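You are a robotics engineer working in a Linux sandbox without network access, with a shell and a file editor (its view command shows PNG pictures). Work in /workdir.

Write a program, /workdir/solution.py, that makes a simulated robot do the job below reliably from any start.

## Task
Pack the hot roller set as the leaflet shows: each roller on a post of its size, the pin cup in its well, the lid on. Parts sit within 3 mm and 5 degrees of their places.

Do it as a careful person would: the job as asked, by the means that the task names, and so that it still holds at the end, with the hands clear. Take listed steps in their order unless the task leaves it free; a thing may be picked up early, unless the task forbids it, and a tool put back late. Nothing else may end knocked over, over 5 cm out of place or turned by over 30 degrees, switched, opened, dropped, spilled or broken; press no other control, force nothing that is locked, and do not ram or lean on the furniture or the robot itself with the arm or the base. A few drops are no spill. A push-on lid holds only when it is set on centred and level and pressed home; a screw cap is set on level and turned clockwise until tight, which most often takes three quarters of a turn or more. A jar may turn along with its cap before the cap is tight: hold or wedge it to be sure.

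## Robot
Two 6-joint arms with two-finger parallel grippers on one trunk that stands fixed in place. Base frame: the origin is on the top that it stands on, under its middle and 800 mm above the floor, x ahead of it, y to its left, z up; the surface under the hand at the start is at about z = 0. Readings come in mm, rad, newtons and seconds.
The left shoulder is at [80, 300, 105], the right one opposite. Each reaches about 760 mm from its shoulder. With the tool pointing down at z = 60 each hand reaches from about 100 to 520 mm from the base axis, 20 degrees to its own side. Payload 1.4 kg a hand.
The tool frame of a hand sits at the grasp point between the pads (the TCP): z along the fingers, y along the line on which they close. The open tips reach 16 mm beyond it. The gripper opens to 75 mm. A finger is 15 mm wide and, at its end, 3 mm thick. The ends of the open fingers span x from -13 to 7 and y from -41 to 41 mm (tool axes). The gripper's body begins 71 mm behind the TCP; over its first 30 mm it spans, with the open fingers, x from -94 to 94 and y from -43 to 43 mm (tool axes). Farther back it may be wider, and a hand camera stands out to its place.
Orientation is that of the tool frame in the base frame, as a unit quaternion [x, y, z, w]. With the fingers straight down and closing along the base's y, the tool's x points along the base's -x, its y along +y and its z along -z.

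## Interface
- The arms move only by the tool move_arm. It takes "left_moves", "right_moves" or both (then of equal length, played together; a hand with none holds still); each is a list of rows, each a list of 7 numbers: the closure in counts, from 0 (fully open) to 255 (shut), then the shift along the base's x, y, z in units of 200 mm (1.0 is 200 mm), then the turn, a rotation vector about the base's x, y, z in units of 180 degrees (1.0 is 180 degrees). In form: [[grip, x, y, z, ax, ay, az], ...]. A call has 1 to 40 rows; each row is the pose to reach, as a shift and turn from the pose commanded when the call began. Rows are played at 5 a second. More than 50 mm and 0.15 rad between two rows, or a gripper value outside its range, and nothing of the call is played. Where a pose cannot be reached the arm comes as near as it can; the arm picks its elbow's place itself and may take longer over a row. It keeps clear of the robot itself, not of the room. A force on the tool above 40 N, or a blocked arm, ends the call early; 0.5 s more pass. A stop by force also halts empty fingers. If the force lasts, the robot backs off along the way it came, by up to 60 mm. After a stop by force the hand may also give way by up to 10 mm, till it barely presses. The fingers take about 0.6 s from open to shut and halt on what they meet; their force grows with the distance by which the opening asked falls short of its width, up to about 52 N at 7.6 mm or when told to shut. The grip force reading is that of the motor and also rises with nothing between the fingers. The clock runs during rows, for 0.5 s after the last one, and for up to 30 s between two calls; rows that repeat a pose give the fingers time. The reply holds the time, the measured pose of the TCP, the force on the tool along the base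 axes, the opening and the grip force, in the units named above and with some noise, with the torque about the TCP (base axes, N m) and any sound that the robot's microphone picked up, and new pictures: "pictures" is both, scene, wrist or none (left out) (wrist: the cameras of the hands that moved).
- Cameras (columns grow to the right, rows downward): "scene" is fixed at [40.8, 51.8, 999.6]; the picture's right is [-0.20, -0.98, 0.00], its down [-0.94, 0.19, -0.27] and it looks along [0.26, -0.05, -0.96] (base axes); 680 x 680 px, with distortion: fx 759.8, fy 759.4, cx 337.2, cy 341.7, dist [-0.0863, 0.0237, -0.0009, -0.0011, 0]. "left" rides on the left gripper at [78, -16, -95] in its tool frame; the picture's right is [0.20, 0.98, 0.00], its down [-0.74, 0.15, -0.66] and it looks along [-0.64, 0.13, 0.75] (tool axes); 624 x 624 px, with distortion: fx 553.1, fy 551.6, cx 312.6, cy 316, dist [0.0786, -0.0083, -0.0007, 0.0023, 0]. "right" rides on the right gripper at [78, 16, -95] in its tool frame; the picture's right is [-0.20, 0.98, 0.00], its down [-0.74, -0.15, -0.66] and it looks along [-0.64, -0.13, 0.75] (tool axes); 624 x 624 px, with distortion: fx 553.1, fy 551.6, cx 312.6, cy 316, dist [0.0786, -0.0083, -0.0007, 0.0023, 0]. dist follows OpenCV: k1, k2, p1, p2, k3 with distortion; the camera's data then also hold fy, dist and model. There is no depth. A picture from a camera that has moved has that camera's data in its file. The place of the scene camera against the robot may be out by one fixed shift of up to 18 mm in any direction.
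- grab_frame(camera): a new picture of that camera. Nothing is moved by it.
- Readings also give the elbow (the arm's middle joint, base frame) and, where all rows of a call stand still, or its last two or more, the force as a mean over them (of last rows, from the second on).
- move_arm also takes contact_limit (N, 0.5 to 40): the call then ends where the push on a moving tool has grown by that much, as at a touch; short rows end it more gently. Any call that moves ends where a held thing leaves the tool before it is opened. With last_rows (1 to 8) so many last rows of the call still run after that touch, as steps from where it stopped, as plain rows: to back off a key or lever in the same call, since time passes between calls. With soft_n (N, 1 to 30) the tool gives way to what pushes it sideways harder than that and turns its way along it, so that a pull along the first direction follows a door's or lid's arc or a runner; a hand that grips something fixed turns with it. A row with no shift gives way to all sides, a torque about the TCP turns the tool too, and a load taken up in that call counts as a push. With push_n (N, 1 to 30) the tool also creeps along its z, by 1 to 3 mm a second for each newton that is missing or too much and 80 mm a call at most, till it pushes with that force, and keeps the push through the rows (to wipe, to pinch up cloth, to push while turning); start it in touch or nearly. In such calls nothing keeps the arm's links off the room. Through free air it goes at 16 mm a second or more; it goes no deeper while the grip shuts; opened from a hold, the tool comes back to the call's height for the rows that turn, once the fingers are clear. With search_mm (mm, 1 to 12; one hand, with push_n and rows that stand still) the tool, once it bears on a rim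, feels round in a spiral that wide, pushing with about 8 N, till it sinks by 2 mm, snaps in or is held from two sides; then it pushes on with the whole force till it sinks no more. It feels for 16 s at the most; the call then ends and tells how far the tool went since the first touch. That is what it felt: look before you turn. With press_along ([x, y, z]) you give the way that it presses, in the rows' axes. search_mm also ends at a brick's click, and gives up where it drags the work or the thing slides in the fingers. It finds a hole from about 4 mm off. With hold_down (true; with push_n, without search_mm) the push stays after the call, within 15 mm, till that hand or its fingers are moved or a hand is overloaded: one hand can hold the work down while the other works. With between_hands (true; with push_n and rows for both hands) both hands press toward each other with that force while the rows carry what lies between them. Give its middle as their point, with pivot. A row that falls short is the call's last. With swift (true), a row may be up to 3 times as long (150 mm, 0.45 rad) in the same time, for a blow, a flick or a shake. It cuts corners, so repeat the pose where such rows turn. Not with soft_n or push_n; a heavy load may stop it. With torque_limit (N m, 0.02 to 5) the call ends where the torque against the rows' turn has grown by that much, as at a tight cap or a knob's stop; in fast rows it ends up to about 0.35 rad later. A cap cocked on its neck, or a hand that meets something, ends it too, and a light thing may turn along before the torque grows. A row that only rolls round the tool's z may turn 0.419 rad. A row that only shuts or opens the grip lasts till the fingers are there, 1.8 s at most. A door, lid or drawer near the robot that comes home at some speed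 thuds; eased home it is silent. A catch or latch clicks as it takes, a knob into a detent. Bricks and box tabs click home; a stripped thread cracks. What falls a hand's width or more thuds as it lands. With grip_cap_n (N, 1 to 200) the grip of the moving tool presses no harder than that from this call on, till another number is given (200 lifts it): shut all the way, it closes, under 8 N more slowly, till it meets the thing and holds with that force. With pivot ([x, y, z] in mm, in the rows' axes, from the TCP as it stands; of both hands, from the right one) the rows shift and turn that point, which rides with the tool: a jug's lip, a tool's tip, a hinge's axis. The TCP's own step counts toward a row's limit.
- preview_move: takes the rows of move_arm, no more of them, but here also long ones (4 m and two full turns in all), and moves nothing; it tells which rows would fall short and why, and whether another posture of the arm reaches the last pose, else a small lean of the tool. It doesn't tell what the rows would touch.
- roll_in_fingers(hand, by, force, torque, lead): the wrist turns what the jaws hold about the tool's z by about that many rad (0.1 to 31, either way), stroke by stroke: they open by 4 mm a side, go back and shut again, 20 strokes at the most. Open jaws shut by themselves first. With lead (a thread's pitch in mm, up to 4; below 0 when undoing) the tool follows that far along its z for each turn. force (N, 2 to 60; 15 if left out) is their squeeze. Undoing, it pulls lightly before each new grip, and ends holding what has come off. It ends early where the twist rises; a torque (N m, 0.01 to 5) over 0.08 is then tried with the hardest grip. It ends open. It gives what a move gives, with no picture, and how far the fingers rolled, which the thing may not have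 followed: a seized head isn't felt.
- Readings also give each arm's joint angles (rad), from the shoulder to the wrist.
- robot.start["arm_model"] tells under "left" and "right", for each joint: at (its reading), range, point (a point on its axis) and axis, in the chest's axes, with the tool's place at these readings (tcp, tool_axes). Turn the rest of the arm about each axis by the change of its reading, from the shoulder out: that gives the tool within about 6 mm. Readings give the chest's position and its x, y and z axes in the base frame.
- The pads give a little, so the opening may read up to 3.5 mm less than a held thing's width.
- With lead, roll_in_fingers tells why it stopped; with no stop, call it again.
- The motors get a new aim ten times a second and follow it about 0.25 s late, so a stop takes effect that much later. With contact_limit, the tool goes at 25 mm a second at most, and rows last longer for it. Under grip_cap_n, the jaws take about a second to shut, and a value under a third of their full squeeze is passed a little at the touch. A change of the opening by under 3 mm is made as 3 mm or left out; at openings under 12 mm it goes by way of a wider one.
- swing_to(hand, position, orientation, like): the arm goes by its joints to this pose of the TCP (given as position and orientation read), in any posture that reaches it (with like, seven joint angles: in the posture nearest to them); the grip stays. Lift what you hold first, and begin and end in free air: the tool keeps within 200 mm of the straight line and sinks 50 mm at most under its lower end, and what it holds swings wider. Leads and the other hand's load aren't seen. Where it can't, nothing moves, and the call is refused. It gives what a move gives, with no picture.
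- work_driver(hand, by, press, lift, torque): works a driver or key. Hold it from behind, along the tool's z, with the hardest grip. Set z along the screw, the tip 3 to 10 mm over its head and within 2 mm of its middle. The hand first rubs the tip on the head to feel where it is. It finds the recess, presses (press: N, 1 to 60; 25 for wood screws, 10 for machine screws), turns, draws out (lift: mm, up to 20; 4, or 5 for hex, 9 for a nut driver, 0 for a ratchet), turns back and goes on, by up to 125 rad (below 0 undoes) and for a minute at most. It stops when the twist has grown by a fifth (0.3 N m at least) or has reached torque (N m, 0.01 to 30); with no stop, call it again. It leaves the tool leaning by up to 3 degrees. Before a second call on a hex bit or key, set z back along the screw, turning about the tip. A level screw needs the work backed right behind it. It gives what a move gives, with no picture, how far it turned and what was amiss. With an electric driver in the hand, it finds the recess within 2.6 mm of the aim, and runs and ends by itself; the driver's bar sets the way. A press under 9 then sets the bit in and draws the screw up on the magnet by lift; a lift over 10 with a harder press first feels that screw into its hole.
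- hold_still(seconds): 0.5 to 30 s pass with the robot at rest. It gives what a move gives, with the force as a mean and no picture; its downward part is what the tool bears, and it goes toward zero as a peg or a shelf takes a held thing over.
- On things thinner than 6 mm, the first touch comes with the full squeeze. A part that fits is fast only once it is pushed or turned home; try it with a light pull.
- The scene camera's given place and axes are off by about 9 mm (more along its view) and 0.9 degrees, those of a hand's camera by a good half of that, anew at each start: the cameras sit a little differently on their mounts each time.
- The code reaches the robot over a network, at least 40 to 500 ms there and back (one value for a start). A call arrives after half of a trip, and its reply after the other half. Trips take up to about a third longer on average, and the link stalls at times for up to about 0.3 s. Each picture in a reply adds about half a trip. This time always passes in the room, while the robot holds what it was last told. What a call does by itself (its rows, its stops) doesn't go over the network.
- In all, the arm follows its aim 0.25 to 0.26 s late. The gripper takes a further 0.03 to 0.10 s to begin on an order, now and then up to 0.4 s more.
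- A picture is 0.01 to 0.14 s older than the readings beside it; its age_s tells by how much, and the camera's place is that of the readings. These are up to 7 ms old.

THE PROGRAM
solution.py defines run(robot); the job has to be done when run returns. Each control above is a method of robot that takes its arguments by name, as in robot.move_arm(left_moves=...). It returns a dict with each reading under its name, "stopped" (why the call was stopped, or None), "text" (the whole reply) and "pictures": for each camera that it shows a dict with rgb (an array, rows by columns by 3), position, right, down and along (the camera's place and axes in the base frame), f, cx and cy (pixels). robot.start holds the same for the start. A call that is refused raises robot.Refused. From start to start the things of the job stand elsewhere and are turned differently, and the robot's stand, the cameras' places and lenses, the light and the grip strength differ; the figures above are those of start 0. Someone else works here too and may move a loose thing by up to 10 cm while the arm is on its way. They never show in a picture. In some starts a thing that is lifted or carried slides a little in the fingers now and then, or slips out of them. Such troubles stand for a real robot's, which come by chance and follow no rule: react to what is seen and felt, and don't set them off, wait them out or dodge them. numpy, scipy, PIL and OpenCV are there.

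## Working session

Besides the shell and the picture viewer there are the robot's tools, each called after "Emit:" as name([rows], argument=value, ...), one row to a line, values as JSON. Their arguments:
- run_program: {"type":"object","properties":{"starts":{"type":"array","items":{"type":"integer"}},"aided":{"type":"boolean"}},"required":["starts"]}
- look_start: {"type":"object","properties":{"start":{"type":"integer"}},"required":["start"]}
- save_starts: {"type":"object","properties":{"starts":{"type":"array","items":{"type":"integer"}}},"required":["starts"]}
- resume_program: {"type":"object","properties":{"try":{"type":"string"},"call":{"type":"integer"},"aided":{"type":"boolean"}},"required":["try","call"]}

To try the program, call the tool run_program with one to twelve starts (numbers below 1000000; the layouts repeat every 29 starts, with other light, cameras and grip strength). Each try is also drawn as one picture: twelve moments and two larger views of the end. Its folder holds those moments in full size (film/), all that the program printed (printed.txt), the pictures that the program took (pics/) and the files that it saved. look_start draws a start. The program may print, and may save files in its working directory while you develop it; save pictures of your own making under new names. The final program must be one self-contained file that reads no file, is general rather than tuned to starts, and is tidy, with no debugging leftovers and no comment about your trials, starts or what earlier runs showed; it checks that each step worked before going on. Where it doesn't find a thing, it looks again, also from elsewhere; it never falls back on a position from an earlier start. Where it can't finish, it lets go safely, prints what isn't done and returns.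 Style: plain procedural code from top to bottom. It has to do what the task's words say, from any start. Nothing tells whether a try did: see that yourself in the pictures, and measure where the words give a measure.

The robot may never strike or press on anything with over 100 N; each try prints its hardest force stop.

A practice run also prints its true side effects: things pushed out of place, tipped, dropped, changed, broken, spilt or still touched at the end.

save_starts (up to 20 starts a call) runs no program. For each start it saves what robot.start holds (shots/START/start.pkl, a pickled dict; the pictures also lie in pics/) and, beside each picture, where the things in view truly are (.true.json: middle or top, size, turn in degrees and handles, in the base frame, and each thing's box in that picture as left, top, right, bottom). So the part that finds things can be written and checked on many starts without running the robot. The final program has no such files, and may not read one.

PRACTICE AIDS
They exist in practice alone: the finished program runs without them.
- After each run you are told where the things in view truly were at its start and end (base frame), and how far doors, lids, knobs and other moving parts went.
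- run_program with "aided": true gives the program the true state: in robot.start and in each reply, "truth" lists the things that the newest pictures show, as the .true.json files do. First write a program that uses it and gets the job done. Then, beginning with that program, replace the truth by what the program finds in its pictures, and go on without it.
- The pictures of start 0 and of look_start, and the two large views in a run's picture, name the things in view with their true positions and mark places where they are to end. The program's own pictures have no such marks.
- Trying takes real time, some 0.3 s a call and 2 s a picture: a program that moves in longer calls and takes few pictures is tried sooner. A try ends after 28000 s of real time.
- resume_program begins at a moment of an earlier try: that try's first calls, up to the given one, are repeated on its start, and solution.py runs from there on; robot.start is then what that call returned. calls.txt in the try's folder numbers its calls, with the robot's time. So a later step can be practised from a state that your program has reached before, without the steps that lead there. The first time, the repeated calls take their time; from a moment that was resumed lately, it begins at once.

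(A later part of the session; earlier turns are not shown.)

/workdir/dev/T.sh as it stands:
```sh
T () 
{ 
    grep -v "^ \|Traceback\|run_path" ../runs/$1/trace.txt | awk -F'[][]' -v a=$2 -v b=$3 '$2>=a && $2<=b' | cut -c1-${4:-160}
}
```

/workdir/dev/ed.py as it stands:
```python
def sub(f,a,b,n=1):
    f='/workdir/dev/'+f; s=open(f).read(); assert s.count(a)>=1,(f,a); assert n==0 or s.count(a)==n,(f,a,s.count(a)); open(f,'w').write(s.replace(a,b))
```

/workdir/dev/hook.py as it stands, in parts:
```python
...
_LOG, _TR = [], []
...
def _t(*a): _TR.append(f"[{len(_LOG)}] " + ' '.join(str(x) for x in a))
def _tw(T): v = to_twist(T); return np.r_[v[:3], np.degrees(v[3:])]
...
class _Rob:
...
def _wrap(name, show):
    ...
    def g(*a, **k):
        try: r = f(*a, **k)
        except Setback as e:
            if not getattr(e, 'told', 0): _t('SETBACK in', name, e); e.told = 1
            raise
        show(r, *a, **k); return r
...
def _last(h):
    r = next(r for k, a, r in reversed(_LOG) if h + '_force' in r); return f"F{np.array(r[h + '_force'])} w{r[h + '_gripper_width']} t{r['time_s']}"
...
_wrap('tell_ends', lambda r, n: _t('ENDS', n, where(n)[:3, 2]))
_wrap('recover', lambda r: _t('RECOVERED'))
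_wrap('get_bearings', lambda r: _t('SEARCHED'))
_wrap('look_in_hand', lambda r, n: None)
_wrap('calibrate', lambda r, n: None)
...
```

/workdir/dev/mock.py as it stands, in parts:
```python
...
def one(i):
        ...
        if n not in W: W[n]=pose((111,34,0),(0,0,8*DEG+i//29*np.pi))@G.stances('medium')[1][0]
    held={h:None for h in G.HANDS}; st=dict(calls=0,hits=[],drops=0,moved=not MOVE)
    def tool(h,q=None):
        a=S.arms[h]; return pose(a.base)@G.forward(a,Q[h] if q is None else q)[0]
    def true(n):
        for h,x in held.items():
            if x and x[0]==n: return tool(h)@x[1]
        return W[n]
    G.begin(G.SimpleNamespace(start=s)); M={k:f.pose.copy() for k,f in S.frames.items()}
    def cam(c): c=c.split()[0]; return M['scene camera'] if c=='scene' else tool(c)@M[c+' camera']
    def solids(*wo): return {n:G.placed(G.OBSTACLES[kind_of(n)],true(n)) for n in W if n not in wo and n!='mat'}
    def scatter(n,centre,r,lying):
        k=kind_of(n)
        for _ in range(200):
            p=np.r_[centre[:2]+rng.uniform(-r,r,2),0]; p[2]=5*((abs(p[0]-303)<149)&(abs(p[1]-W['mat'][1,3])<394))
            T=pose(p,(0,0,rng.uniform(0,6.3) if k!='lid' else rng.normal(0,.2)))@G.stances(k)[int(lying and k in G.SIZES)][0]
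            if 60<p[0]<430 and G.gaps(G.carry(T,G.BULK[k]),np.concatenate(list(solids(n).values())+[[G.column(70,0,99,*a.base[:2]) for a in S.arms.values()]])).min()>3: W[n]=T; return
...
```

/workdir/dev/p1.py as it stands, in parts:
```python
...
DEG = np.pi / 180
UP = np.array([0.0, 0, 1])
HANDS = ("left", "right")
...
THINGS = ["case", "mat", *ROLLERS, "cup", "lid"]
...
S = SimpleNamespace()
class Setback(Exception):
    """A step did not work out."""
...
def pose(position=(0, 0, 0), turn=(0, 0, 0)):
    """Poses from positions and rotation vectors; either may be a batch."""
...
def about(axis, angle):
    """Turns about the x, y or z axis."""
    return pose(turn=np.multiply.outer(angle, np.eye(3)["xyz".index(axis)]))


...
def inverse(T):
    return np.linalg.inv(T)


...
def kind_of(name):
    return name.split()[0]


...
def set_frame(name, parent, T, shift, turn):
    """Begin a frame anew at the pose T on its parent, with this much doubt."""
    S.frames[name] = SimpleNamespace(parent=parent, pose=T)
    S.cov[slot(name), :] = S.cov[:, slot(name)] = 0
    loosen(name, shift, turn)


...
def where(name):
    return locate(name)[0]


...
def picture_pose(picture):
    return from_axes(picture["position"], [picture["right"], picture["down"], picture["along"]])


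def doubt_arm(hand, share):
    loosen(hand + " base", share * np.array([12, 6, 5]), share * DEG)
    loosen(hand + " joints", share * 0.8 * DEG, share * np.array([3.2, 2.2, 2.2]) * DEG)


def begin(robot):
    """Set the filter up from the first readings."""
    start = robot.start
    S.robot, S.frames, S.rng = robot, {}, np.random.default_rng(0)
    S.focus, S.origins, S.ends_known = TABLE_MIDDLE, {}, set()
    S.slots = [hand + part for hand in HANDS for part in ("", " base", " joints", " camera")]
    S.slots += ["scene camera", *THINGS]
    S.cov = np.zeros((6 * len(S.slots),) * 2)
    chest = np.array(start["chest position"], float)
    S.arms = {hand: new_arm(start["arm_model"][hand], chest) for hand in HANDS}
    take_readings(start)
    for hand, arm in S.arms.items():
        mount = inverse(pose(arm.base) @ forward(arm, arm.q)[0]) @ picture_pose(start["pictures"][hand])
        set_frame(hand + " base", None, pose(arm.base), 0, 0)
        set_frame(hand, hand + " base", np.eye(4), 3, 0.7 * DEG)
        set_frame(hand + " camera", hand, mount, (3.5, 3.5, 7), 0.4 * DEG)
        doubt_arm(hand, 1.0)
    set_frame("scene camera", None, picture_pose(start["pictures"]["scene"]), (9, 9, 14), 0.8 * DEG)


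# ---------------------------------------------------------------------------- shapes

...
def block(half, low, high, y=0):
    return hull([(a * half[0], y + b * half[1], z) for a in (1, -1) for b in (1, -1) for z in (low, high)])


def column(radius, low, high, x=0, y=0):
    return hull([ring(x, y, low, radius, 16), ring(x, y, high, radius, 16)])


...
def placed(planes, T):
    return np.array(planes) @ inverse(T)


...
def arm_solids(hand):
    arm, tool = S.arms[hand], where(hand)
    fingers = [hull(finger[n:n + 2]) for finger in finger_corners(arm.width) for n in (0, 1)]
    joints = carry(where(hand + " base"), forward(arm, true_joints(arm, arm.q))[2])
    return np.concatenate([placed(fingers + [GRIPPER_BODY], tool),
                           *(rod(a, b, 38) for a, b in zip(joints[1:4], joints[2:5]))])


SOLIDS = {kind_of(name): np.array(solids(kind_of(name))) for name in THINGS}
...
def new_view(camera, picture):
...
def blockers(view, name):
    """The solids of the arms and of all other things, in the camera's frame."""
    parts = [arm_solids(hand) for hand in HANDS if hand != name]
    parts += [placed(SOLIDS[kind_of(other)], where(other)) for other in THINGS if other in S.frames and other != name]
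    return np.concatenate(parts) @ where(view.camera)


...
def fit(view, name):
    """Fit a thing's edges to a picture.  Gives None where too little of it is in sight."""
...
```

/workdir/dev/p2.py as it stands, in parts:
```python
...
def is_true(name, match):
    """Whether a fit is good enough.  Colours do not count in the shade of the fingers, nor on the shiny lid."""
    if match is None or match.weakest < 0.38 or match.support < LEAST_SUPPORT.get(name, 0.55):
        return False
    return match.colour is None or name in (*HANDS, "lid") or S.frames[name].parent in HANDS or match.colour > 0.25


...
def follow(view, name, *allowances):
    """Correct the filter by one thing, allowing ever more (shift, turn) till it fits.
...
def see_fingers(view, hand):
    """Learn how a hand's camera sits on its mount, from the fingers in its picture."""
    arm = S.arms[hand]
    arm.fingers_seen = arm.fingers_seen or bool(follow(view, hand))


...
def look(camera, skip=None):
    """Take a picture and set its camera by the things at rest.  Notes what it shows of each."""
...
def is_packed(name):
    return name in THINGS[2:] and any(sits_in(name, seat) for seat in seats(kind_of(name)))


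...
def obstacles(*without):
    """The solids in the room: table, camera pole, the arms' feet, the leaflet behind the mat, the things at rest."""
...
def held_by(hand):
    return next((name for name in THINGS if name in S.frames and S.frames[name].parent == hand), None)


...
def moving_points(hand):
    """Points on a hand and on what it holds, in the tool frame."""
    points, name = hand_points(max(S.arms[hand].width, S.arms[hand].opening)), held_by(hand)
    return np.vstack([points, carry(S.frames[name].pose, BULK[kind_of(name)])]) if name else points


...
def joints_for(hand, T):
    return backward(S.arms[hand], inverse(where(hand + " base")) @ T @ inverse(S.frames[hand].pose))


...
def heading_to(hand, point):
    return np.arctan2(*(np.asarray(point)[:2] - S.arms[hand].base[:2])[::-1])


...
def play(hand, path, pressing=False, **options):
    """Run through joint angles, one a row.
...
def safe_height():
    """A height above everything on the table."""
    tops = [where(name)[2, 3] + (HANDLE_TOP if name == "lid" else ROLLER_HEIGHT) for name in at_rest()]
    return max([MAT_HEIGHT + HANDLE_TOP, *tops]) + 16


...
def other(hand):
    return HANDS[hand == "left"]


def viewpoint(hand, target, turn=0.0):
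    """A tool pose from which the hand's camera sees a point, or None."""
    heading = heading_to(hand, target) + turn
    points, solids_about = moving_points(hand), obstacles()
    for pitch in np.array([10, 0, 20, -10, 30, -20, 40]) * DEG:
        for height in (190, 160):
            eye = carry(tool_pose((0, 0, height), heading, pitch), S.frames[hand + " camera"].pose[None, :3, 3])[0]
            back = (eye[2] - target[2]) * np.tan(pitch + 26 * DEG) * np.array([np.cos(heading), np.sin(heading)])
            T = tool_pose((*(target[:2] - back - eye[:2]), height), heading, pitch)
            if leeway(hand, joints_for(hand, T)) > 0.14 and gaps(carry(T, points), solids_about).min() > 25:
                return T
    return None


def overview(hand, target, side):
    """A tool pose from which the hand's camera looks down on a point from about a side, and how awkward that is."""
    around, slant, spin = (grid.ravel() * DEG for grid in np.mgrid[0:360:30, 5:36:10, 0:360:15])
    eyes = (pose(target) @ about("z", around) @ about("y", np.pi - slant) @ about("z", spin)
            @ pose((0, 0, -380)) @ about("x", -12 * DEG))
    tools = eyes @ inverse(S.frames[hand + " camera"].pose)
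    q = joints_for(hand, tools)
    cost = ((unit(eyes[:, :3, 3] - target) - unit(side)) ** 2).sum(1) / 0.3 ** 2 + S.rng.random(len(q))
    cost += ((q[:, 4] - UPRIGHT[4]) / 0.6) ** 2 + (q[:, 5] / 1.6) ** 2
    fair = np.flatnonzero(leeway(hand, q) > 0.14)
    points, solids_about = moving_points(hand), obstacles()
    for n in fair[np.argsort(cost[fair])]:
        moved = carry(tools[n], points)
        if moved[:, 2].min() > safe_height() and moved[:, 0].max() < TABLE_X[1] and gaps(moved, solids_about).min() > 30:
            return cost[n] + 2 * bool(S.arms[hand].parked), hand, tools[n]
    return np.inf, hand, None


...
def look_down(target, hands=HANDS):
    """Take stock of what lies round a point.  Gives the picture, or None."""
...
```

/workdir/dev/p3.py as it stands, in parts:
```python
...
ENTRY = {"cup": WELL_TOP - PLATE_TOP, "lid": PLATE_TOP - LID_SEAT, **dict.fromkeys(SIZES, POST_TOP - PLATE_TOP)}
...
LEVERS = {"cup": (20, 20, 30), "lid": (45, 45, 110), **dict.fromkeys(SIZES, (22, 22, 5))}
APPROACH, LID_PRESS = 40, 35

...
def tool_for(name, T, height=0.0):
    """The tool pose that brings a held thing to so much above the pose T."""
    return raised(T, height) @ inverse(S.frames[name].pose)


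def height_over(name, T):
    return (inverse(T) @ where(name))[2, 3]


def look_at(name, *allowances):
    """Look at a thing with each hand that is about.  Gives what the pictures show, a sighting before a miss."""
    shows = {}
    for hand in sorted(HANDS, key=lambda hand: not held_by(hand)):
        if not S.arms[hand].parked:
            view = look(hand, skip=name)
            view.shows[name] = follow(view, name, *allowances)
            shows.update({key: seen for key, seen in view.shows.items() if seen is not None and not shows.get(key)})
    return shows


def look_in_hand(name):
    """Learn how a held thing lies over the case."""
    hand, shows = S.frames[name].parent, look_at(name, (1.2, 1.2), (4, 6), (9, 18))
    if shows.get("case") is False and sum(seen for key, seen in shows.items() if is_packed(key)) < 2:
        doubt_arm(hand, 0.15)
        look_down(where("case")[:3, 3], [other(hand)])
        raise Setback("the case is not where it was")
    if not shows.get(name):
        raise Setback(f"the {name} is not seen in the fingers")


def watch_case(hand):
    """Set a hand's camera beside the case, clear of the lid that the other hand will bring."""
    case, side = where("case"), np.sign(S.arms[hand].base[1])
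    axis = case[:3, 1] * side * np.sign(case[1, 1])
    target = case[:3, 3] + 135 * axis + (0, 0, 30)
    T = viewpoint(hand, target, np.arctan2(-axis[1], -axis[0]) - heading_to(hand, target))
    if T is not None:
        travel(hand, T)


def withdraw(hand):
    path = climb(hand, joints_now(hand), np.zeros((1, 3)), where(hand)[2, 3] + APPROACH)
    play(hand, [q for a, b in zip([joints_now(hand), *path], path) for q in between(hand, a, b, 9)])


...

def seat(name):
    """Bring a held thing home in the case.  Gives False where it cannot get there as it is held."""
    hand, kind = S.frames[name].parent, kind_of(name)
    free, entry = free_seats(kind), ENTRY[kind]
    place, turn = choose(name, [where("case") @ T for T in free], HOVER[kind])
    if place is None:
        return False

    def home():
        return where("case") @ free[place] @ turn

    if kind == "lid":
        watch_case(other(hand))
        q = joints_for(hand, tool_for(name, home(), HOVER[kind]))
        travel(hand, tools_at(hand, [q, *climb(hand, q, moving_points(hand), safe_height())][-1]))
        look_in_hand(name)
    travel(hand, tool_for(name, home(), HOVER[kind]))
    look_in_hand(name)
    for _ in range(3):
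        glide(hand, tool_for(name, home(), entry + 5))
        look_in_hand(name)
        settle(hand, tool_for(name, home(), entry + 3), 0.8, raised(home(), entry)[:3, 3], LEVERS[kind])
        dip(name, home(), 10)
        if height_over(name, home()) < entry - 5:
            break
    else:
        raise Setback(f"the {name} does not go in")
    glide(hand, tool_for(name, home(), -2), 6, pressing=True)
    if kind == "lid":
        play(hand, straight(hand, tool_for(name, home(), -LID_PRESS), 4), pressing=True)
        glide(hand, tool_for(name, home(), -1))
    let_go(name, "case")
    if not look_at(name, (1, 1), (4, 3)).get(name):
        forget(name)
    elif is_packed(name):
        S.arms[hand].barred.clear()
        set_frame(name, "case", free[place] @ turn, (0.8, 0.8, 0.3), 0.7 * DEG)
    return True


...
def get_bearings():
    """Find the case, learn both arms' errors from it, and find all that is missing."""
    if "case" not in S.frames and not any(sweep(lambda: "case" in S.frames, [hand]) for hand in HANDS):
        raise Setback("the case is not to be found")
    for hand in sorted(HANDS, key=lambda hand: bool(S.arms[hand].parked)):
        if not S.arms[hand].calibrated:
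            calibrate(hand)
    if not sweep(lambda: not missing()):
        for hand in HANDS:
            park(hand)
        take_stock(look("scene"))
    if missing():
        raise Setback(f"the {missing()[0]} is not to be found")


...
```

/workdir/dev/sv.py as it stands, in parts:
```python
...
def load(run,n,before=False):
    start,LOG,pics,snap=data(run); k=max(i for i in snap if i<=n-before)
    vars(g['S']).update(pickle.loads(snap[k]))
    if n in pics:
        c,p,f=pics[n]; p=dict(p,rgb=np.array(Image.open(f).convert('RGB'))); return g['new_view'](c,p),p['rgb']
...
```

```bash
cd /workdir/dev; . ./T.sh; T 015_start42 192 220 190; grep -h "TEXT" ../runs/015_*/trace.txt | cut -c1-150
```

```text
[192]   glide PRESS [298.2 -87.8  81.2] err [ 0.1  1.3  2.6 -0.4 -0.2 -0.1] F[-1.   1.4  3.1] w33.6 t480.0
[193] grip (40.6,) F[-0.2 -0.1 -0.2] w40.6 t481.9
[195] look right ok ce mt l1 m1 s1 ld BAD 
[195] follow cup True cp:107/.68/.61/.9 case [ -0.9 -83.6  44.    0.    1.2  -0.6]
[195] == seat cup True [None, None]
[196] travel right [238.3 -28.  247.2] err [ 1.  -1.8  1.8 -0.3 -0.3  0. ] F[-0.4  0.6  1.1] w40.6 t489.4
[197] stock right camera missing  True packed 10
[197] plan lid [ 297.8 -269.7    5. ] right cost 2.2 gap 9 pitch 20 None
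[198] travel right [ 297.9 -269.1  145.5] err [ 0.4  0.5  1.6 -0.2 -0.4 -0. ] F[-1.4  0.8 -0.3] w33.6 t495.0
[199] look right ok  BAD 
[199] follow lid True ld:124/.76/.69/.2 None [ 298.8 -268.2    4.9   -0.1    0.7  179.9]
[199]   settle err [-0.8 -1.   6.8  0.5 -0.2  0.1] sag [ 0.1 -0.2 -0.  -0.  -0.   0. ] F[-1.4  0.8 -0.3] w33.6 t495.0
[200]   glide  [ 298.7 -267.5  105.4] err [-0.2 -1.3 -0.8 -0.1  0.1 -0. ] F[ 0.5 -0.4  0.2] w33.6 t498.1
[200]   settle err [-0.2 -1.3 -0.8  0.1  0.1  0.1] sag [ 0.2 -0.2 -0.  -0.   0.   0.1] F[ 0.5 -0.4  0.2] w33.6 t498.1
[201] grip (0, 45) F[0.1 0.  0.6] w17.7 t500.3
[202]   glide  [ 298.5 -268.7  129.6] err [-3.3 -0.4 -4.7  0.2  1.4 -0.1] F[-0.6 -0.1 -2.7] w17.7 t502.3
[202] == take lid None [None, 'lid']
[203] travel right [289.8 -12.2 242.5] err [-1.8 -2.6 -5.5 -0.8  1.6  0.7] F[-0.3 -0.6 -3.2] w17.7 t508.5
[204] look right ok  BAD 
[204] follow lid True ld:86/.74/.71/.8 right [ 33.6  -0.5  93.9 -20.1  -0.5  -0.2]
[205] travel right [297.   -3.8 185.8] err [-1.2 -0.9 -7.2 -0.9  1.1  0.3] F[ 1.2 -0.1 -2.9] w17.7 t511.7
[206] look right ok  BAD 
[206] follow lid True ld:86/.76/.71/.8 right [ 33.9  -0.6  93.7 -20.1  -0.5  -0.2]
[207]   glide  [297.   -3.6 153.4] err [-1.4 -0.8 -3.4 -0.4  0.5  0.2] F[-1.3 -1.7 -4. ] w17.7 t514.5
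[208] look right ok  BAD 
[208] follow lid True ld:86/.73/.69/.8 right [ 33.7  -0.6  93.9 -20.1  -0.5  -0.1]
[211]   settle err [ 0.1 -0.2 -0.8 -0.3 -0.  -0.1] sag [ 0.1 -0.6 -0.4 -0.5 -0.1  0. ] F[ 1.6  2.  -1.3] w17.7 t519.7
[212]   DIP [-1.  -1.  -0.5 -0.   0.1  0. ] F[2.7 3.4 1.5] w17.7 t522.1
[213]   glide PRESS [297.   -3.8 138.8] err [-0.7  1.   0.8 -0.  -0.2 -0. ] F[0.3 1.2 2.5] w17.7 t523.5
[215]   glide  [297.   -3.8 139.8] err [-0.3  3.3  0.6  0.  -1.2  0.1] F[ 0.1 -0.4 -1. ] w17.7 t528.1
[216] grip (23.0,) F[3.  2.1 0.9] w22.9 t529.5
[218] look right ok mt BAD 
[218] follow lid True ld:122/.63/.59/.2 case [ -0.3   2.6  34.4  -0.4   0.4 -90.1]
[218] == seat lid True [None, None]
[220] travel right [ 165.9 -591.2  180. ] err [ 1.9 -2.4  4.  -0.1 -1.1 -0.3] F[ 1.6 -2.2  1.5] w22.9 t542.3
[220] packed 11 cpu 41 {'case': [298.6, -3.4, 5.0, -0.1, -0.0, 0.0], 'cup': [299.4, -87.1, 48.9, -0.2, -0.2, -0.1], 'lid': [298.5, -3.3, 41.1, -0.0, -0.1, -90.0]}
```

View /workdir/runs/015_start53/film.png

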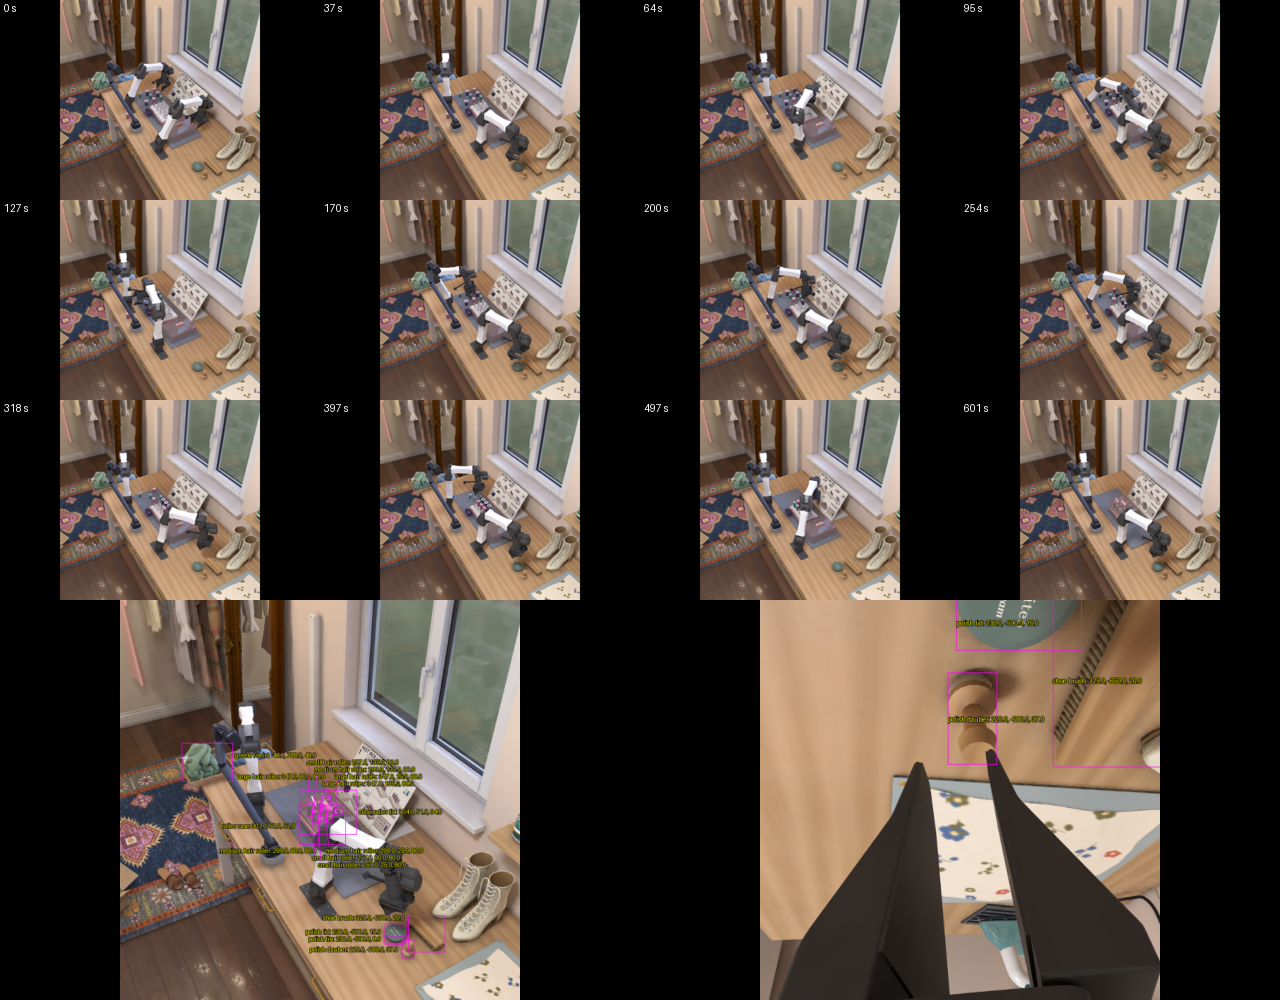

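```bash
cd /workdir/dev; . ./T.sh; T 015_start32 244 270 150 | grep -v "glide\|grip"; echo; T 015_start53 220 244 150| grep -v "glide\|grip"; python3 - <<'EOF'
import pickle
for s in (32,42,53):
    st,L=pickle.load(open(f'/workdir/runs/015_start{s}/log.pkl','rb'))
    f=[(round(r[h+'_force'][2],1),i+1,r[h+'_force']) for i,(k,a,r) in enumerate(L) if k=='move_arm' for h in('left','right') if h+'_moves' in a]
    print(s,sorted(f)[-2:])
EOF
grep -h DIP ../runs/015_*/trace.txt | cut -c1-70 | column -c 220
```

```text
[244] look left ok ce mt l1 l2 l3 m3 s1 s2 BAD 
[244] follow lid None None right [ 36.2  -0.1  93.6 -20.4   0.4   0.4]
[245] travel right [ 304.3 -152.5  186.5] err [-1.5 -0.2 -6.5 -1.1  0.3  0.4] F[-0.2  0.3 -3.2] w17.8 t691.8
[246] look right ok  BAD 
[246] follow lid True ld:86/.66/.57/1.0 right [ 36.4  -0.1  93.5 -20.5   0.3   0.5]
[247] look left ok ce mt l2 m3 s2 BAD 
[247] follow lid True ld:113/.67/.65/1.0 right [ 36.5   0.7  94.6 -20.2  -0.4   0.5]
[249] look right ok  BAD 
[249] follow lid True ld:89/.66/.57/1.0 right [ 35.5  -0.7  94.5 -20.3   0.4   0.2]
[250] look left ok ce mt BAD 
[250] follow lid True ld:145/.73/.69/.7 right [ 35.4   0.2  94.5 -20.5  -0.1  -0. ]
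[257]   settle err [ 0.2 -0.5  0.6 -0.2  0.   0. ] sag [ 0.1 -0.4 -0.4 -0.3 -0.1 -0.1] F[ 0.7 -0.5 -2. ] w17.8 t708.1
[258]   DIP [ 0.1  0.9  0.1  0.2 -0.   0. ] F[2.6 1.4 1.9] w17.8 t710.8
[264] look left ok mt BAD 
[264] follow lid True ld:153/.78/.74/.7 case [  1.2   1.4  35.4  -0.3   0.1 -89.7]
[265] look right ok mt BAD 
[265] follow lid True ld:118/.76/.73/1.0 case [  0.7   1.7  34.9  -0.4   0.3 -89.8]
[265] == seat lid True [None, None]
[267] travel left [165.9 591.3 180. ] err [-0.1 -2.  -1.4 -0.1  0.2  0.1] F[ 0.4 -0.9 -1.5] w35.6 t732.9
[269] travel right [ 165.9 -591.3  180. ] err [ 2.7 -1.2 -0.2 -0.1 -0.2 -0.3] F[ 0.7 -3.1  2.6] w22.9 t742.9
[269] packed 11 cpu 58 {'case': [304.0, -154.1, 5.0, -0.1, -0.0, -0.7], 'cup': [303.3, -237.6, 48.9, -0.2, -0.0, -0.8], 'lid': [304.0, -154.1, 41.1, -

[220] look right ok  BAD 
[220] follow lid True ld:118/.72/.67/.6 None [ 295.8 -223.4    5.    -0.3   -0.1   -0.8]
[220]   settle err [-0.6  1.   5.3 -0.  -0.4 -0.1] sag [ 0.1  0.  -0.2 -0.   0.2 -0. ] F[ 0.1  0.4 -0.9] w33.6 t552.0
[221]   settle err [ 0.5  0.6 -0.7 -0.   0.  -0.1] sag [ 0.  -0.  -0.2  0.   0.2 -0.1] F[-0.9 -0.6  0.1] w33.6 t554.9
[223] == take lid None [None, 'lid']
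[224] travel right [294.1  38.4 235.9] err [-0.3 -3.2 -8.  -0.6  1.7  0.6] F[ 0.8 -1.5 -4.4] w17.6 t565.1
[225] look right ok  BAD 
[225] follow lid True ld:82/.61/.56/.8 right [ 42.4  -1.   89.6 -25.    0.1  -0.1]
[226] travel right [298.5  44.2 185.1] err [-0.9 -0.3 -8.6 -0.8  1.5  0.3] F[-1.6 -2.1 -5. ] w17.6 t568.4
[227] look right ok  BAD 
[227] follow lid True ld:81/.63/.53/.8 right [ 42.8  -0.8  89.7 -25.   -0.   -0. ]
[229] look right ok  BAD 
[229] follow lid True ld:83/.65/.61/.8 right [ 43.3  -0.5  89.  -25.1  -0.2  -0.3]
[235]   settle err [ 0.3 -0.2 -1.7 -0.4  0.2  0.1] sag [ 0.  -0.7 -0.6 -0.4 -0.  -0.1] F[ 1.9  2.9 -1.4] w17.6 t579.2
[236]   DIP [-0.3  0.2  0.3  0.2  0.1 -0.1] F[3.  3.2 0.4] w17.6 t581.5
[242] look right ok mt BAD 
[242] follow lid True ld:109/.77/.74/1.0 case [ 0.5  2.1 35.3  0.1  0.3 89.9]
[242] == seat lid True [None, None]
[244] travel right [ 165.9 -591.3  180. ] err [ 0.9 -1.5  1.8 -0.1 -0.6 -0.2] F[-1.1  1.3 -0.8] w22.8 t601.2
[244] packed 11 cpu 44 {'case': [299.4, 43.4, 4.9, -0.1, -0.0, -1.0], 'cup': [298.2, -40.3, 48.8, -0.8, 0.1, -0.9], 'lid': [299.4, 43.4, 41.0, -0.1, 0
32 [(6.3, 177, [0.5, 1.0, 6.3]), (21.9, 260, [0.3, -3.3, 21.9])]
42 [(5.4, 143, [0.6, 0.1, 5.4]), (15.4, 214, [-0.4, -1.0, 15.4])]
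53 [(6.0, 190, [0.7, -1.4, 6.0]), (14.7, 238, [1.6, 0.1, 14.7])]bash: column: command not found
```

```bash
cd /workdir/dev; python3 - <<'EOF'
from ed import sub
sub('p1.py','''    set_frame("scene camera", None, picture_pose(start["pictures"]["scene"]), (9, 9, 14), 0.8 * DEG)
''','''    set_frame("scene camera", None, picture_pose(start["pictures"]["scene"]), (9, 9, 14), 0.8 * DEG)
    for hand in HANDS:
        see_fingers(new_view(hand, start["pictures"][hand]), hand)
''')
sub('p3.py','''    for hand in HANDS:
        see_fingers(new_view(hand, robot.start["pictures"][hand]), hand)
''','')
sub('p2.py','''def overview(hand, target, side):
    """A tool pose from which the hand's camera looks down on a point from about a side, and how awkward that is."""
    around, slant, spin = (grid.ravel() * DEG for grid in np.mgrid[0:360:30, 5:36:10, 0:360:15])
''','''def overview(hand, target, side, shunned=()):
    """A tool pose from which the hand's camera looks down on a point from about a side, and how awkward that is."""
    around, slant, spin = (grid.ravel() * DEG for grid in np.mgrid[0:360:30, 5:56:10, 0:360:15])
''')
sub('p2.py','''    points, solids_about = moving_points(hand), obstacles()
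    for n in fair[np.argsort(cost[fair])]:
''','''    points, solids_about = moving_points(hand), [*obstacles(), *shunned]
    for n in fair[np.argsort(cost[fair])]:
''')
sub('p3.py','''    target = case[:3, 3] + 135 * axis + (0, 0, 30)
    T = viewpoint(hand, target, np.arctan2(-axis[1], -axis[0]) - heading_to(hand, target))
''','''    T = overview(hand, case[:3, 3] + 110 * axis + 40 * UP, axis + UP, placed([block((400, 170), 0, 600)], case))[2]
''')
sub('p3.py','''def seat(name):
''','''def rub_in(name, home):
    """Rub a held thing round on the rim, ever wider, till it sinks in.  Gives whether it has."""
    hand, kind = S.frames[name].parent, kind_of(name)
    for radius in RUB_RADII:
        if height_over(name, home) < ENTRY[kind] - 5:
            return True
        angles = np.arange(1, 13) * 30 * DEG
        round_about = pose(radius * np.c_[np.cos(angles), np.sin(angles), 0 * angles],
                           np.outer(np.sin(2 * angles) * radius / 250, UP))
        play(hand, joints_for(hand, tool_for(name, home @ round_about, ENTRY[kind] - 10)), pressing=True)
    return height_over(name, home) < ENTRY[kind] - 5


def seat(name):
''')
sub('p3.py',"        if height_over(name, home()) < entry - 5:\n","        if rub_in(name, home()):\n")
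sub('p3.py',"APPROACH, LID_PRESS = 40, 35","APPROACH, LID_PRESS, RUB_RADII = 40, 35, (2, 3.5, 5, 6.5)")
sub('hook.py',"_wrap('recover',","_wrap('rub_in', lambda r, n, home: _LOG[-2][0] == _LOG[-1][0] and len(list(_LOG[-1][1].values())[0]) == 14 and _t('  RUB', r, _tw(inverse(home) @ where(n)), _last(S.frames[n].parent)))\n_wrap('recover',")
sub('mock.py',"    G.begin(G.SimpleNamespace(start=s));","    _sf=g['see_fingers']; g['see_fingers']=lambda *a:0; G.begin(G.SimpleNamespace(start=s)); g['see_fingers']=_sf;")
EOF
cat > res.py <<'EOF'
"""res.py run key [extra.py]: build a solution that resumes from a snapshot"""
import sys,pickle,gzip,base64,zlib
run,key=sys.argv[1],int(sys.argv[2]); snap=pickle.loads(gzip.open(f'/workdir/runs/{run}/snap.pkl').read())
assert key in snap,[k for k in snap if abs(k-key)<8]
src=''.join(open(f'/workdir/dev/p{k}.py').read() for k in (1,2,3))
src+=f'''
def begin(robot):
    import pickle,base64,zlib
    vars(S).update(pickle.loads(zlib.decompress(base64.b64decode({base64.b64encode(zlib.compress(snap[key]))!r}))))
    S.robot=robot
'''+open('/workdir/dev/hook.py').read()+''.join(open(f).read() for f in sys.argv[3:])
open('/workdir/solution.py','w').write(src)
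EOF
cat > /tmp/e.py <<'EOF'
import sys; sys.path.insert(0,'/workdir/dev')
from sv import *
G=g['SimpleNamespace'](**g); S=G.S
for run,k in (('015_start42',202),('015_start53',223),('015_start32',238)):
    load(run,k+2); g['travel']=lambda h,T:print(h,T[:3,3],T[:3,2],np.degrees(G.joints_for(h,T)), (T@S.frames[h+' camera'].pose)[:3,3]); G.watch_case('left')
EOF
python3 /tmp/e.py; . ./T.sh; T 015_start42 176 192 130
```

```text
left [298.39 128.36 244.06] [ 0.25 -0.32 -0.92] [ 41.24 -10.34  89.74  77.68  85.42 -83.19] [305.34 225.05 313.52]
[176] look left ok ce mt l1 m1 m3 ld BAD 
[176] follow small roller 1 True s1:142/.81/.79/.9 case [-46.2 -23.8  45.   -0.1  -0.1 -70.2]
[176] == seat small roller 1 True [None, None]
[176] plan cup [177.   66.5   5.9] right cost 4.1 gap 9 pitch 5 None
[178] travel left [165.9 591.4 180. ] err [ 0.9 -0.8  0.9  0.2 -0.1  0.4] F[ 0.  -2.6 -0.7] w28.7 t444.9
[180] travel right [177.   66.6  78.9] err [ 0.2 -0.3 -2.1 -0.2  0.2  0. ] F[-0.2 -2.2 -0.4] w51.9 t455.4
[181] look right ok ce mt s3 BAD 
[181] follow cup True cp:143/.79/.76/1.0 None [176.7  66.2   4.9   1.    0.5  89.8]
[181]   settle err [-0.2  1.   3.9 -0.5 -0.6 -0.1] sag [ 0.  -0.  -0.1 -0.1 -0.  -0. ] F[-0.2 -2.2 -0.4] w51.9 t455.4
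[182]   glide  [177.3  66.1  37.9] err [-0.1  0.7  2.2  0.1 -0.3 -0.1] F[-0.3 -0.3 -1.1] w51.9 t458.4
[182]   settle err [-0.1  0.7  2.2  0.3 -0.1  0. ] sag [-0.   0.1 -0.1 -0.1 -0.  -0. ] F[-0.3 -0.3 -1.1] w51.9 t458.4
[183] grip (0, 18) F[-0.1  1.7  0.4] w33.6 t460.6
[184]   glide  [177.   66.5  65.1] err [-0.8  0.1 -4.3 -0.2  0.4  0. ] F[-0.8 -1.9 -0.7] w33.6 t462.6
[184] == take cup None [None, 'cup']
[185] travel right [298.7 -89.3 120.3] err [-0.4  2.2  0.3 -0.1 -0.  -0.5] F[2.2 1.5 0. ] w33.6 t469.7
[186] look right ok ce mt l1 m1 s1 ld BAD 
[186] follow cup True cp:109/.67/.60/1.0 right [ 2.8 -0.7 34.2 -5.9  0.8 -0.3]
[187]   glide  [297.6 -88.7 100.2] err [ 1.2  0.1 -0.9  0.2  0.1  0.2] F[ 1.4  0.4 -0.4] w33.6 t472.4
[188] look right ok ce l1 m1 s1 ld BAD 
[188] follow cup True cp:108/.71/.67/1.0 right [ 2.8 -0.5 34.1 -4.6  0.5 -0.3]
[190]   settle err [ 0.2  0.1 -0.2 -0.4 -1.2  0.3] sag [ 0.  -0.2 -0.  -0.1 -0.  -0. ] F[-0.2 -0.2 -1.1] w33.6 t476.0
[191]   DIP [ 0.1  1.4  5.2  0.5 -0.4  0.1] F[2.2 2.5 1.3] w33.6 t478.4
[192]   glide PRESS [298.2 -87.8  81.2] err [ 0.1  1.3  2.6 -0.4 -0.2 -0.1] F[-1.   1.4  3.1] w33.6 t480.0
```

```bash
cd /workdir/dev; cat > /tmp/e.py <<'EOF'
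import sys; sys.path.insert(0,'/workdir/dev')
from sv import *
G=g['SimpleNamespace'](**g); S=G.S
for run,k in (('015_start42',204),('015_start53',225),('015_start32',243)):
    load(run,k); print(run,G.held_by('right'),G.safe_height()); g['travel']=lambda h,T:print(h,T[:3,3],T[:3,2],np.degrees(G.joints_for(h,T)), (T@S.frames[h+' camera'].pose)[:3,3]); G.watch_case('left')
print(np.degrees(S.arms['left'].limits).T)
EOF
python3 /tmp/e.py
```

```text
015_start42 lid 127.06744964037884
015_start53 lid 127.06888748370841
015_start32 lid 127.0
left [293.64 130.09 242.33] [ 0.35 -0.37 -0.86] [ 43.11 -20.16 101.63  68.33  87.91 -94.17] [305.34 225.05 313.52]
[[-148.  -88.    2.  -88.    2. -118.]
 [ 173.  118.  175.   88.  178.  118.]]
```

```bash
cd /workdir/dev; python3 - <<'EOF'
from ed import sub
sub('p3.py','''    case, side = where("case"), np.sign(S.arms[hand].base[1])
    axis = case[:3, 1] * side * np.sign(case[1, 1])
    T = overview(hand, case[:3, 3] + 110 * axis + 40 * UP, axis + UP, placed([block((400, 170), 0, 600)], case))[2]
''','''    middle, side = where("case")[:3, 3], np.array([0, np.sign(S.arms[hand].base[1]), 0])
    shunned = placed([column(150, 0, 600), block((600, 300), 0, 600, -290 * side[1])], pose(middle))
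    T = overview(hand, middle + 90 * side + 40 * UP, side + UP, shunned)[2]
''')
EOF
python3 /tmp/e.py
```

```text
015_start42 lid 127.06744964037884
left [125.99 105.56 226.79] [ 0.44 -0.41 -0.79] [ 71.49 -43.42 116.25  74.09 106.21 105.64] [ 29.83  86.67 313.67]
015_start53 lid 127.06888748370841
015_start32 lid 127.0
left [292.13 110.1  242.45] [ 0.35 -0.37 -0.86] [ 47.3  -17.49  99.89  67.34  90.01 -90.55] [303.83 205.07 313.64]
[[-148.  -88.    2.  -88.    2. -118.]
 [ 173.  118.  175.   88.  178.  118.]]
```

```bash
cd /workdir/dev; python3 - <<'EOF'
from ed import sub
sub('p2.py','''    around, slant, spin = (grid.ravel() * DEG for grid in np.mgrid[0:360:30, 5:56:10, 0:360:15])
    eyes = (pose(target) @ about("z", around) @ about("y", np.pi - slant) @ about("z", spin)
            @ pose((0, 0, -380)) @ about("x", -12 * DEG))
''','''    around, slant, spin, nearer = S.rng.uniform(0, (2 * np.pi, 1, 2 * np.pi, 100), (20000, 4)).T
    eyes = (pose(target) @ about("z", around) @ about("y", np.pi - slant) @ about("z", spin)
            @ pose(np.outer(nearer - 390, UP)) @ about("x", -12 * DEG))
''')
sub('p2.py',"/ 0.3 ** 2 + S.rng.random(len(q))","/ 0.3 ** 2 + (nearer / 35) ** 2")
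EOF
time python3 /tmp/e.py
```

```text
015_start42 lid 127.06744964037884
left [238.42 222.09 253.12] [ 0.51 -0.21 -0.83] [ 43.95 -40.33 110.36  79.16 101.48 -94.29] [224.95 312.61 346.81]
015_start53 lid 127.06888748370841
015_start32 lid 127.0
left [278.02 134.46 221.05] [ 0.37 -0.45 -0.81] [ 43.67 -27.89 112.63  60.22  86.13 -86.2 ] [281.73 238.35 279.48]
[[-148.  -88.    2.  -88.    2. -118.]
 [ 173.  118.  175.   88.  178.  118.]]
real	0m1.136s
user	0m0.999s
sys	0m0.136s
```

```bash
cd /workdir/dev; cat > /tmp/e.py <<'EOF'
import sys; sys.path.insert(0,'/workdir/dev')
from sv import *
G=g['SimpleNamespace'](**g); S=G.S
g['SOLIDS']['lid']=g['SOLIDS']['lid'][1:]
ims=[];lab=[]
for run,ks in (('015_start42',(204,206,208)),('015_start53',(225,229)),('015_start32',(243,246,249))):
  for k in ks:
    v,rgb=load(run,k); a=G.inverse(G.where('case'))@G.where('lid')
    print(run,k,[(n[0]+n[-1],g['fmt'](m)) for n in G.THINGS[:-1] for m in [G.fit(v,n)] if m])
    ims.append(g['overlay'](v,rgb)); lab.append(k)
    for n in G.THINGS[:-1]: G.follow(v,n)
    print('   change',g['tw'](G.inverse(G.where('case'))@G.where('lid')@G.inverse(a)))
g['sheet']([ims[i] for i in (0,1,2,4,5,7)],3,size=520)
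EOF
python3 /tmp/e.py
```

```text
015_start42 204 [('ce', 'n28 q0.77 w0.73 c0.67'), ('mt', 'n215 q0.49 w0.47 c-1.00'), ('l2', 'n84 q0.68 w0.63 c0.72'), ('l3', 'n102 q0.65 w0.59 c0.51'), ('m2', 'n114 q0.71 w0.66 c0.86'), ('m3', 'n94 q0.77 w0.72 c0.95'), ('s2', 'n86 q0.77 w0.73 c0.60'), ('s3', 'n109 q0.76 w0.72 c0.45')]
   change [ 2.09  0.61  0.61  0.06 -0.25  0.05]
015_start42 206 [('ce', 'n33 q0.57 w0.48 c0.60'), ('mt', 'n186 q0.37 w0.31 c-1.00'), ('l1', 'n84 q0.48 w0.45 c0.59'), ('l2', 'n47 q0.75 w0.71 c0.81'), ('l3', 'n113 q0.68 w0.62 c0.68'), ('m1', 'n56 q0.70 w0.66 c1.00'), ('m2', 'n56 q0.59 w0.53 c0.50'), ('m3', 'n95 q0.62 w0.57 c0.78'), ('s1', 'n29 q0.66 w0.61 c0.75'), ('s2', 'n128 q0.63 w0.58 c0.43'), ('s3', 'n114 q0.68 w0.60 c0.44')]
   change [ 1.92  0.11 -0.01 -0.03 -0.22 -0.02]
015_start42 208 [('ce', 'n36 q0.68 w0.53 c0.59'), ('mt', 'n143 q0.43 w0.35 c-1.00'), ('l1', 'n106 q0.33 w0.32 c0.50'), ('l2', 'n32 q0.71 w0.65 c0.67'), ('l3', 'n91 q0.76 w0.71 c0.69'), ('m1', 'n94 q0.70 w0.67 c0.95'), ('m2', 'n27 q0.67 w0.57 c0.36'), ('m3', 'n59 q0.66 w0.60 c0.60'), ('s1', 'n85 q0.63 w0.61 c0.60'), ('s2', 'n120 q0.68 w0.66 c0.44'), ('s3', 'n106 q0.80 w0.76 c0.45')]
   change [ 3.23  0.63 -0.19 -0.07 -0.85 -0.2 ]
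015_start53 225 [('mt', 'n201 q0.51 w0.47 c-1.00'), ('l1', 'n78 q0.75 w0.70 c0.33'), ('l2', 'n92 q0.75 w0.71 c0.76'), ('m1', 'n103 q0.70 w0.67 c0.89'), ('m2', 'n81 q0.75 w0.68 c0.94'), ('s2', 'n115 q0.73 w0.71 c0.40'), ('s3', 'n54 q0.68 w0.63 c0.50')]
   change [ 0.77  0.88  1.08  0.21 -0.11  0.02]
015_start53 229 [('mt', 'n119 q0.43 w0.39 c-1.00'), ('l1', 'n37 q0.60 w0.45 c0.24'), ('l2', 'n97 q0.75 w0.70 c0.16'), ('l3', 'n70 q0.72 w0.65 c0.53'), ('m2', 'n54 q0.69 w0.61 c0.72'), ('m3', 'n79 q0.72 w0.68 c0.75'), ('s1', 'n55 q0.65 w0.53 c0.44'), ('s2', 'n108 q0.77 w0.75 c0.23'), ('s3', 'n127 q0.72 w0.67 c0.26')]
   change [ 1.28 -0.16  0.27  0.03 -0.09 -0.14]
015_start32 243 [('mt', 'n213 q0.50 w0.47 c-1.00'), ('l2', 'n119 q0.75 w0.71 c0.49'), ('l3', 'n70 q0.76 w0.68 c0.75'), ('m2', 'n58 q0.76 w0.70 c0.76'), ('m3', 'n119 q0.77 w0.74 c0.73'), ('s1', 'n39 q0.76 w0.70 c0.27'), ('s2', 'n112 q0.79 w0.76 c0.23')]
   change [-2.22  1.76 -1.46  0.08  0.4   0.14]
015_start32 246 [('ce', 'n31 q0.76 w0.71 c0.55'), ('mt', 'n175 q0.33 w0.28 c-1.00'), ('l1', 'n65 q0.69 w0.64 c0.55'), ('l2', 'n80 q0.73 w0.64 c0.65'), ('l3', 'n122 q0.67 w0.61 c0.52'), ('m1', 'n35 q0.62 w0.58 c0.82'), ('m2', 'n71 q0.70 w0.67 c0.48'), ('s1', 'n132 q0.72 w0.69 c0.26'), ('s2', 'n124 q0.76 w0.72 c0.18')]
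   change [-1.22  1.03 -1.81  0.07  0.4   0.21]
015_start32 249 [('mt', 'n136 q0.33 w0.30 c-1.00'), ('l1', 'n99 q0.70 w0.65 c0.51'), ('l2', 'n45 q0.78 w0.67 c0.56'), ('l3', 'n119 q0.66 w0.57 c0.58'), ('m1', 'n89 q0.73 w0.68 c0.71'), ('m2', 'n45 q0.70 w0.67 c0.55'), ('s1', 'n129 q0.75 w0.72 c0.16'), ('s2', 'n122 q0.76 w0.73 c0.16'), ('s3', 'n65 q0.72 w0.66 c0.30')]
   change [-1.35  0.12 -0.48 -0.02  0.08  0.12]
```

View /tmp/a.png

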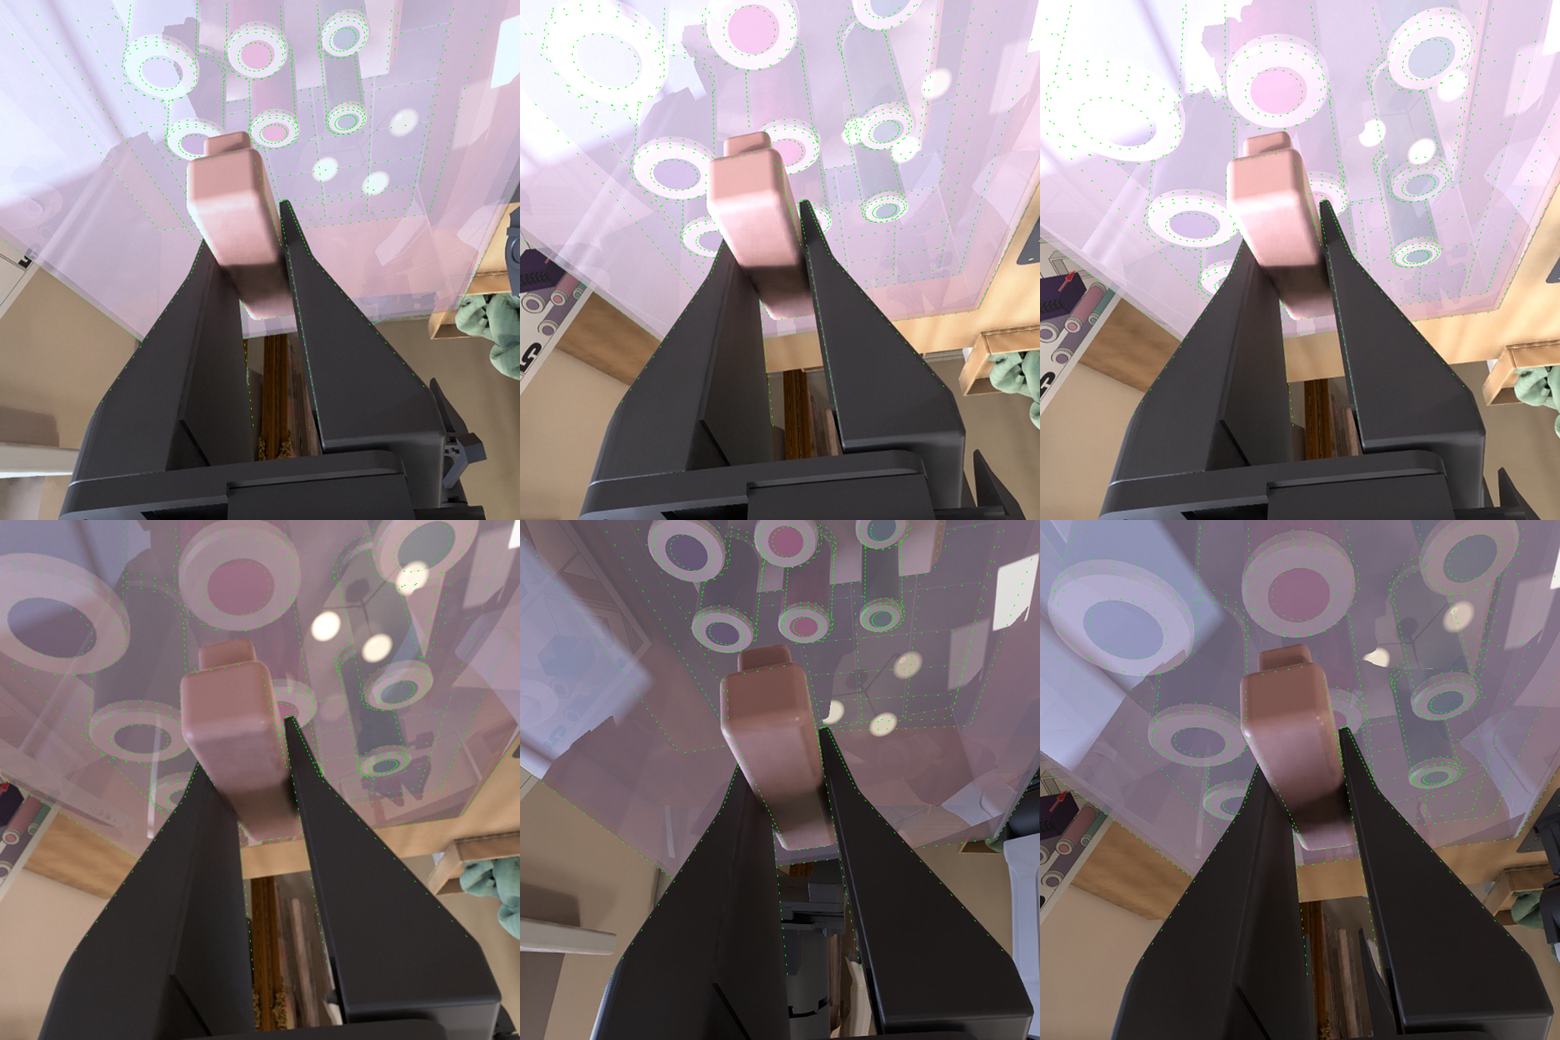

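```bash
cd /workdir/dev; python3 - <<'EOF'
from ed import sub
import re
sub('p1.py','''    """The solids of the arms and of all other things, in the camera's frame."""
    parts = [arm_solids(hand) for hand in HANDS if hand != name]
    parts += [placed(SOLIDS[kind_of(other)], where(other)) for other in THINGS if other in S.frames and other != name]
''','''    """The solids of the arms and of all other things, in the camera's frame.  Off the table the lid is seen through."""
    parts = [arm_solids(hand) for hand in HANDS if hand != name]
    for thing in THINGS:
        if thing in S.frames and thing != name:
            clear = thing == "lid" and S.frames[thing].parent is not None
            parts.append(placed(SOLIDS[kind_of(thing)][int(clear):], where(thing)))
''')
sub('p2.py','''Colours do not count in the shade of the fingers, nor on the shiny lid."""''','''Colours count only for rollers and the cup, loose on the table."""''')
sub('p2.py','''    return match.colour is None or name in (*HANDS, "lid") or S.frames[name].parent in HANDS or match.colour > 0.25
''','''    return name in ("case", "lid") or bool(S.frames[name].parent) or match.colour is None or match.colour > 0.25
''')
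sub('p2.py',"def overview(hand, target, side, shunned=()):","def overview(hand, target, side):")
sub('p2.py',"moving_points(hand), [*obstacles(), *shunned]","moving_points(hand), obstacles()")
s=open('p3.py').read()
a=s.index('def look_at('); b=s.index('def withdraw(')
s=s[:a]+'''def look_in_hand(name):
    """Learn how a held thing lies in the fingers.  Gives what the picture shows of the things at rest."""
    view = look(S.frames[name].parent)
    return view.shows if follow(view, name, (1.2, 1.2), (4, 6), (9, 18)) else None


def look_over_case(name):
    """Learn how a held thing lies over the case."""
    hand, shows = S.frames[name].parent, look_in_hand(name)
    if shows is None:
        raise Setback(f"the {name} is not seen in the fingers")
    packed = [seen for key, seen in shows.items() if is_packed(key)]
    if not shows["case"] and packed.count(True) < 2 and False in (shows["case"], *packed):
        doubt_arm(hand, 0.15)
        withdraw(hand)
        look_down(where("case")[:3, 3], [other(hand)])
        raise Setback("the case is not where it was")


'''+s[b:]
a=s.index('def seat(')
s=s[:a]+s[a:].replace('look_in_hand(','look_over_case(').replace("        watch_case(other(hand))\n","")
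open('p3.py','w').write(s)
sub('p3.py',"    look_at(name, (1.2, 1.2), (4, 6), (9, 18))\n","    look_in_hand(name)\n")
sub('p3.py',"    if not look_at(name, (1, 1), (4, 3)).get(name):","    if not follow(look(hand, skip=name), name, (1, 1), (4, 3)):")
sub('hook.py',"_wrap('look_in_hand',","_wrap('look_over_case',")
EOF
cat > y1.py <<'EOF'

_fs = free_seats; _OFF = {'cup': pose((3.5, 0, 0)), 'lid': pose((3, -2, 0), (0, 0, 0.012))}
def free_seats(kind): return [T @ _OFF.get(kind, np.eye(4)) for T in _fs(kind)]
EOF
python3 res.py 015_start42 185 y1.py; python3 -c "import ast;ast.parse(open('../solution.py').read())"; ls ../runs | tail -3
```

```text
015_start32
015_start42
015_start53
```

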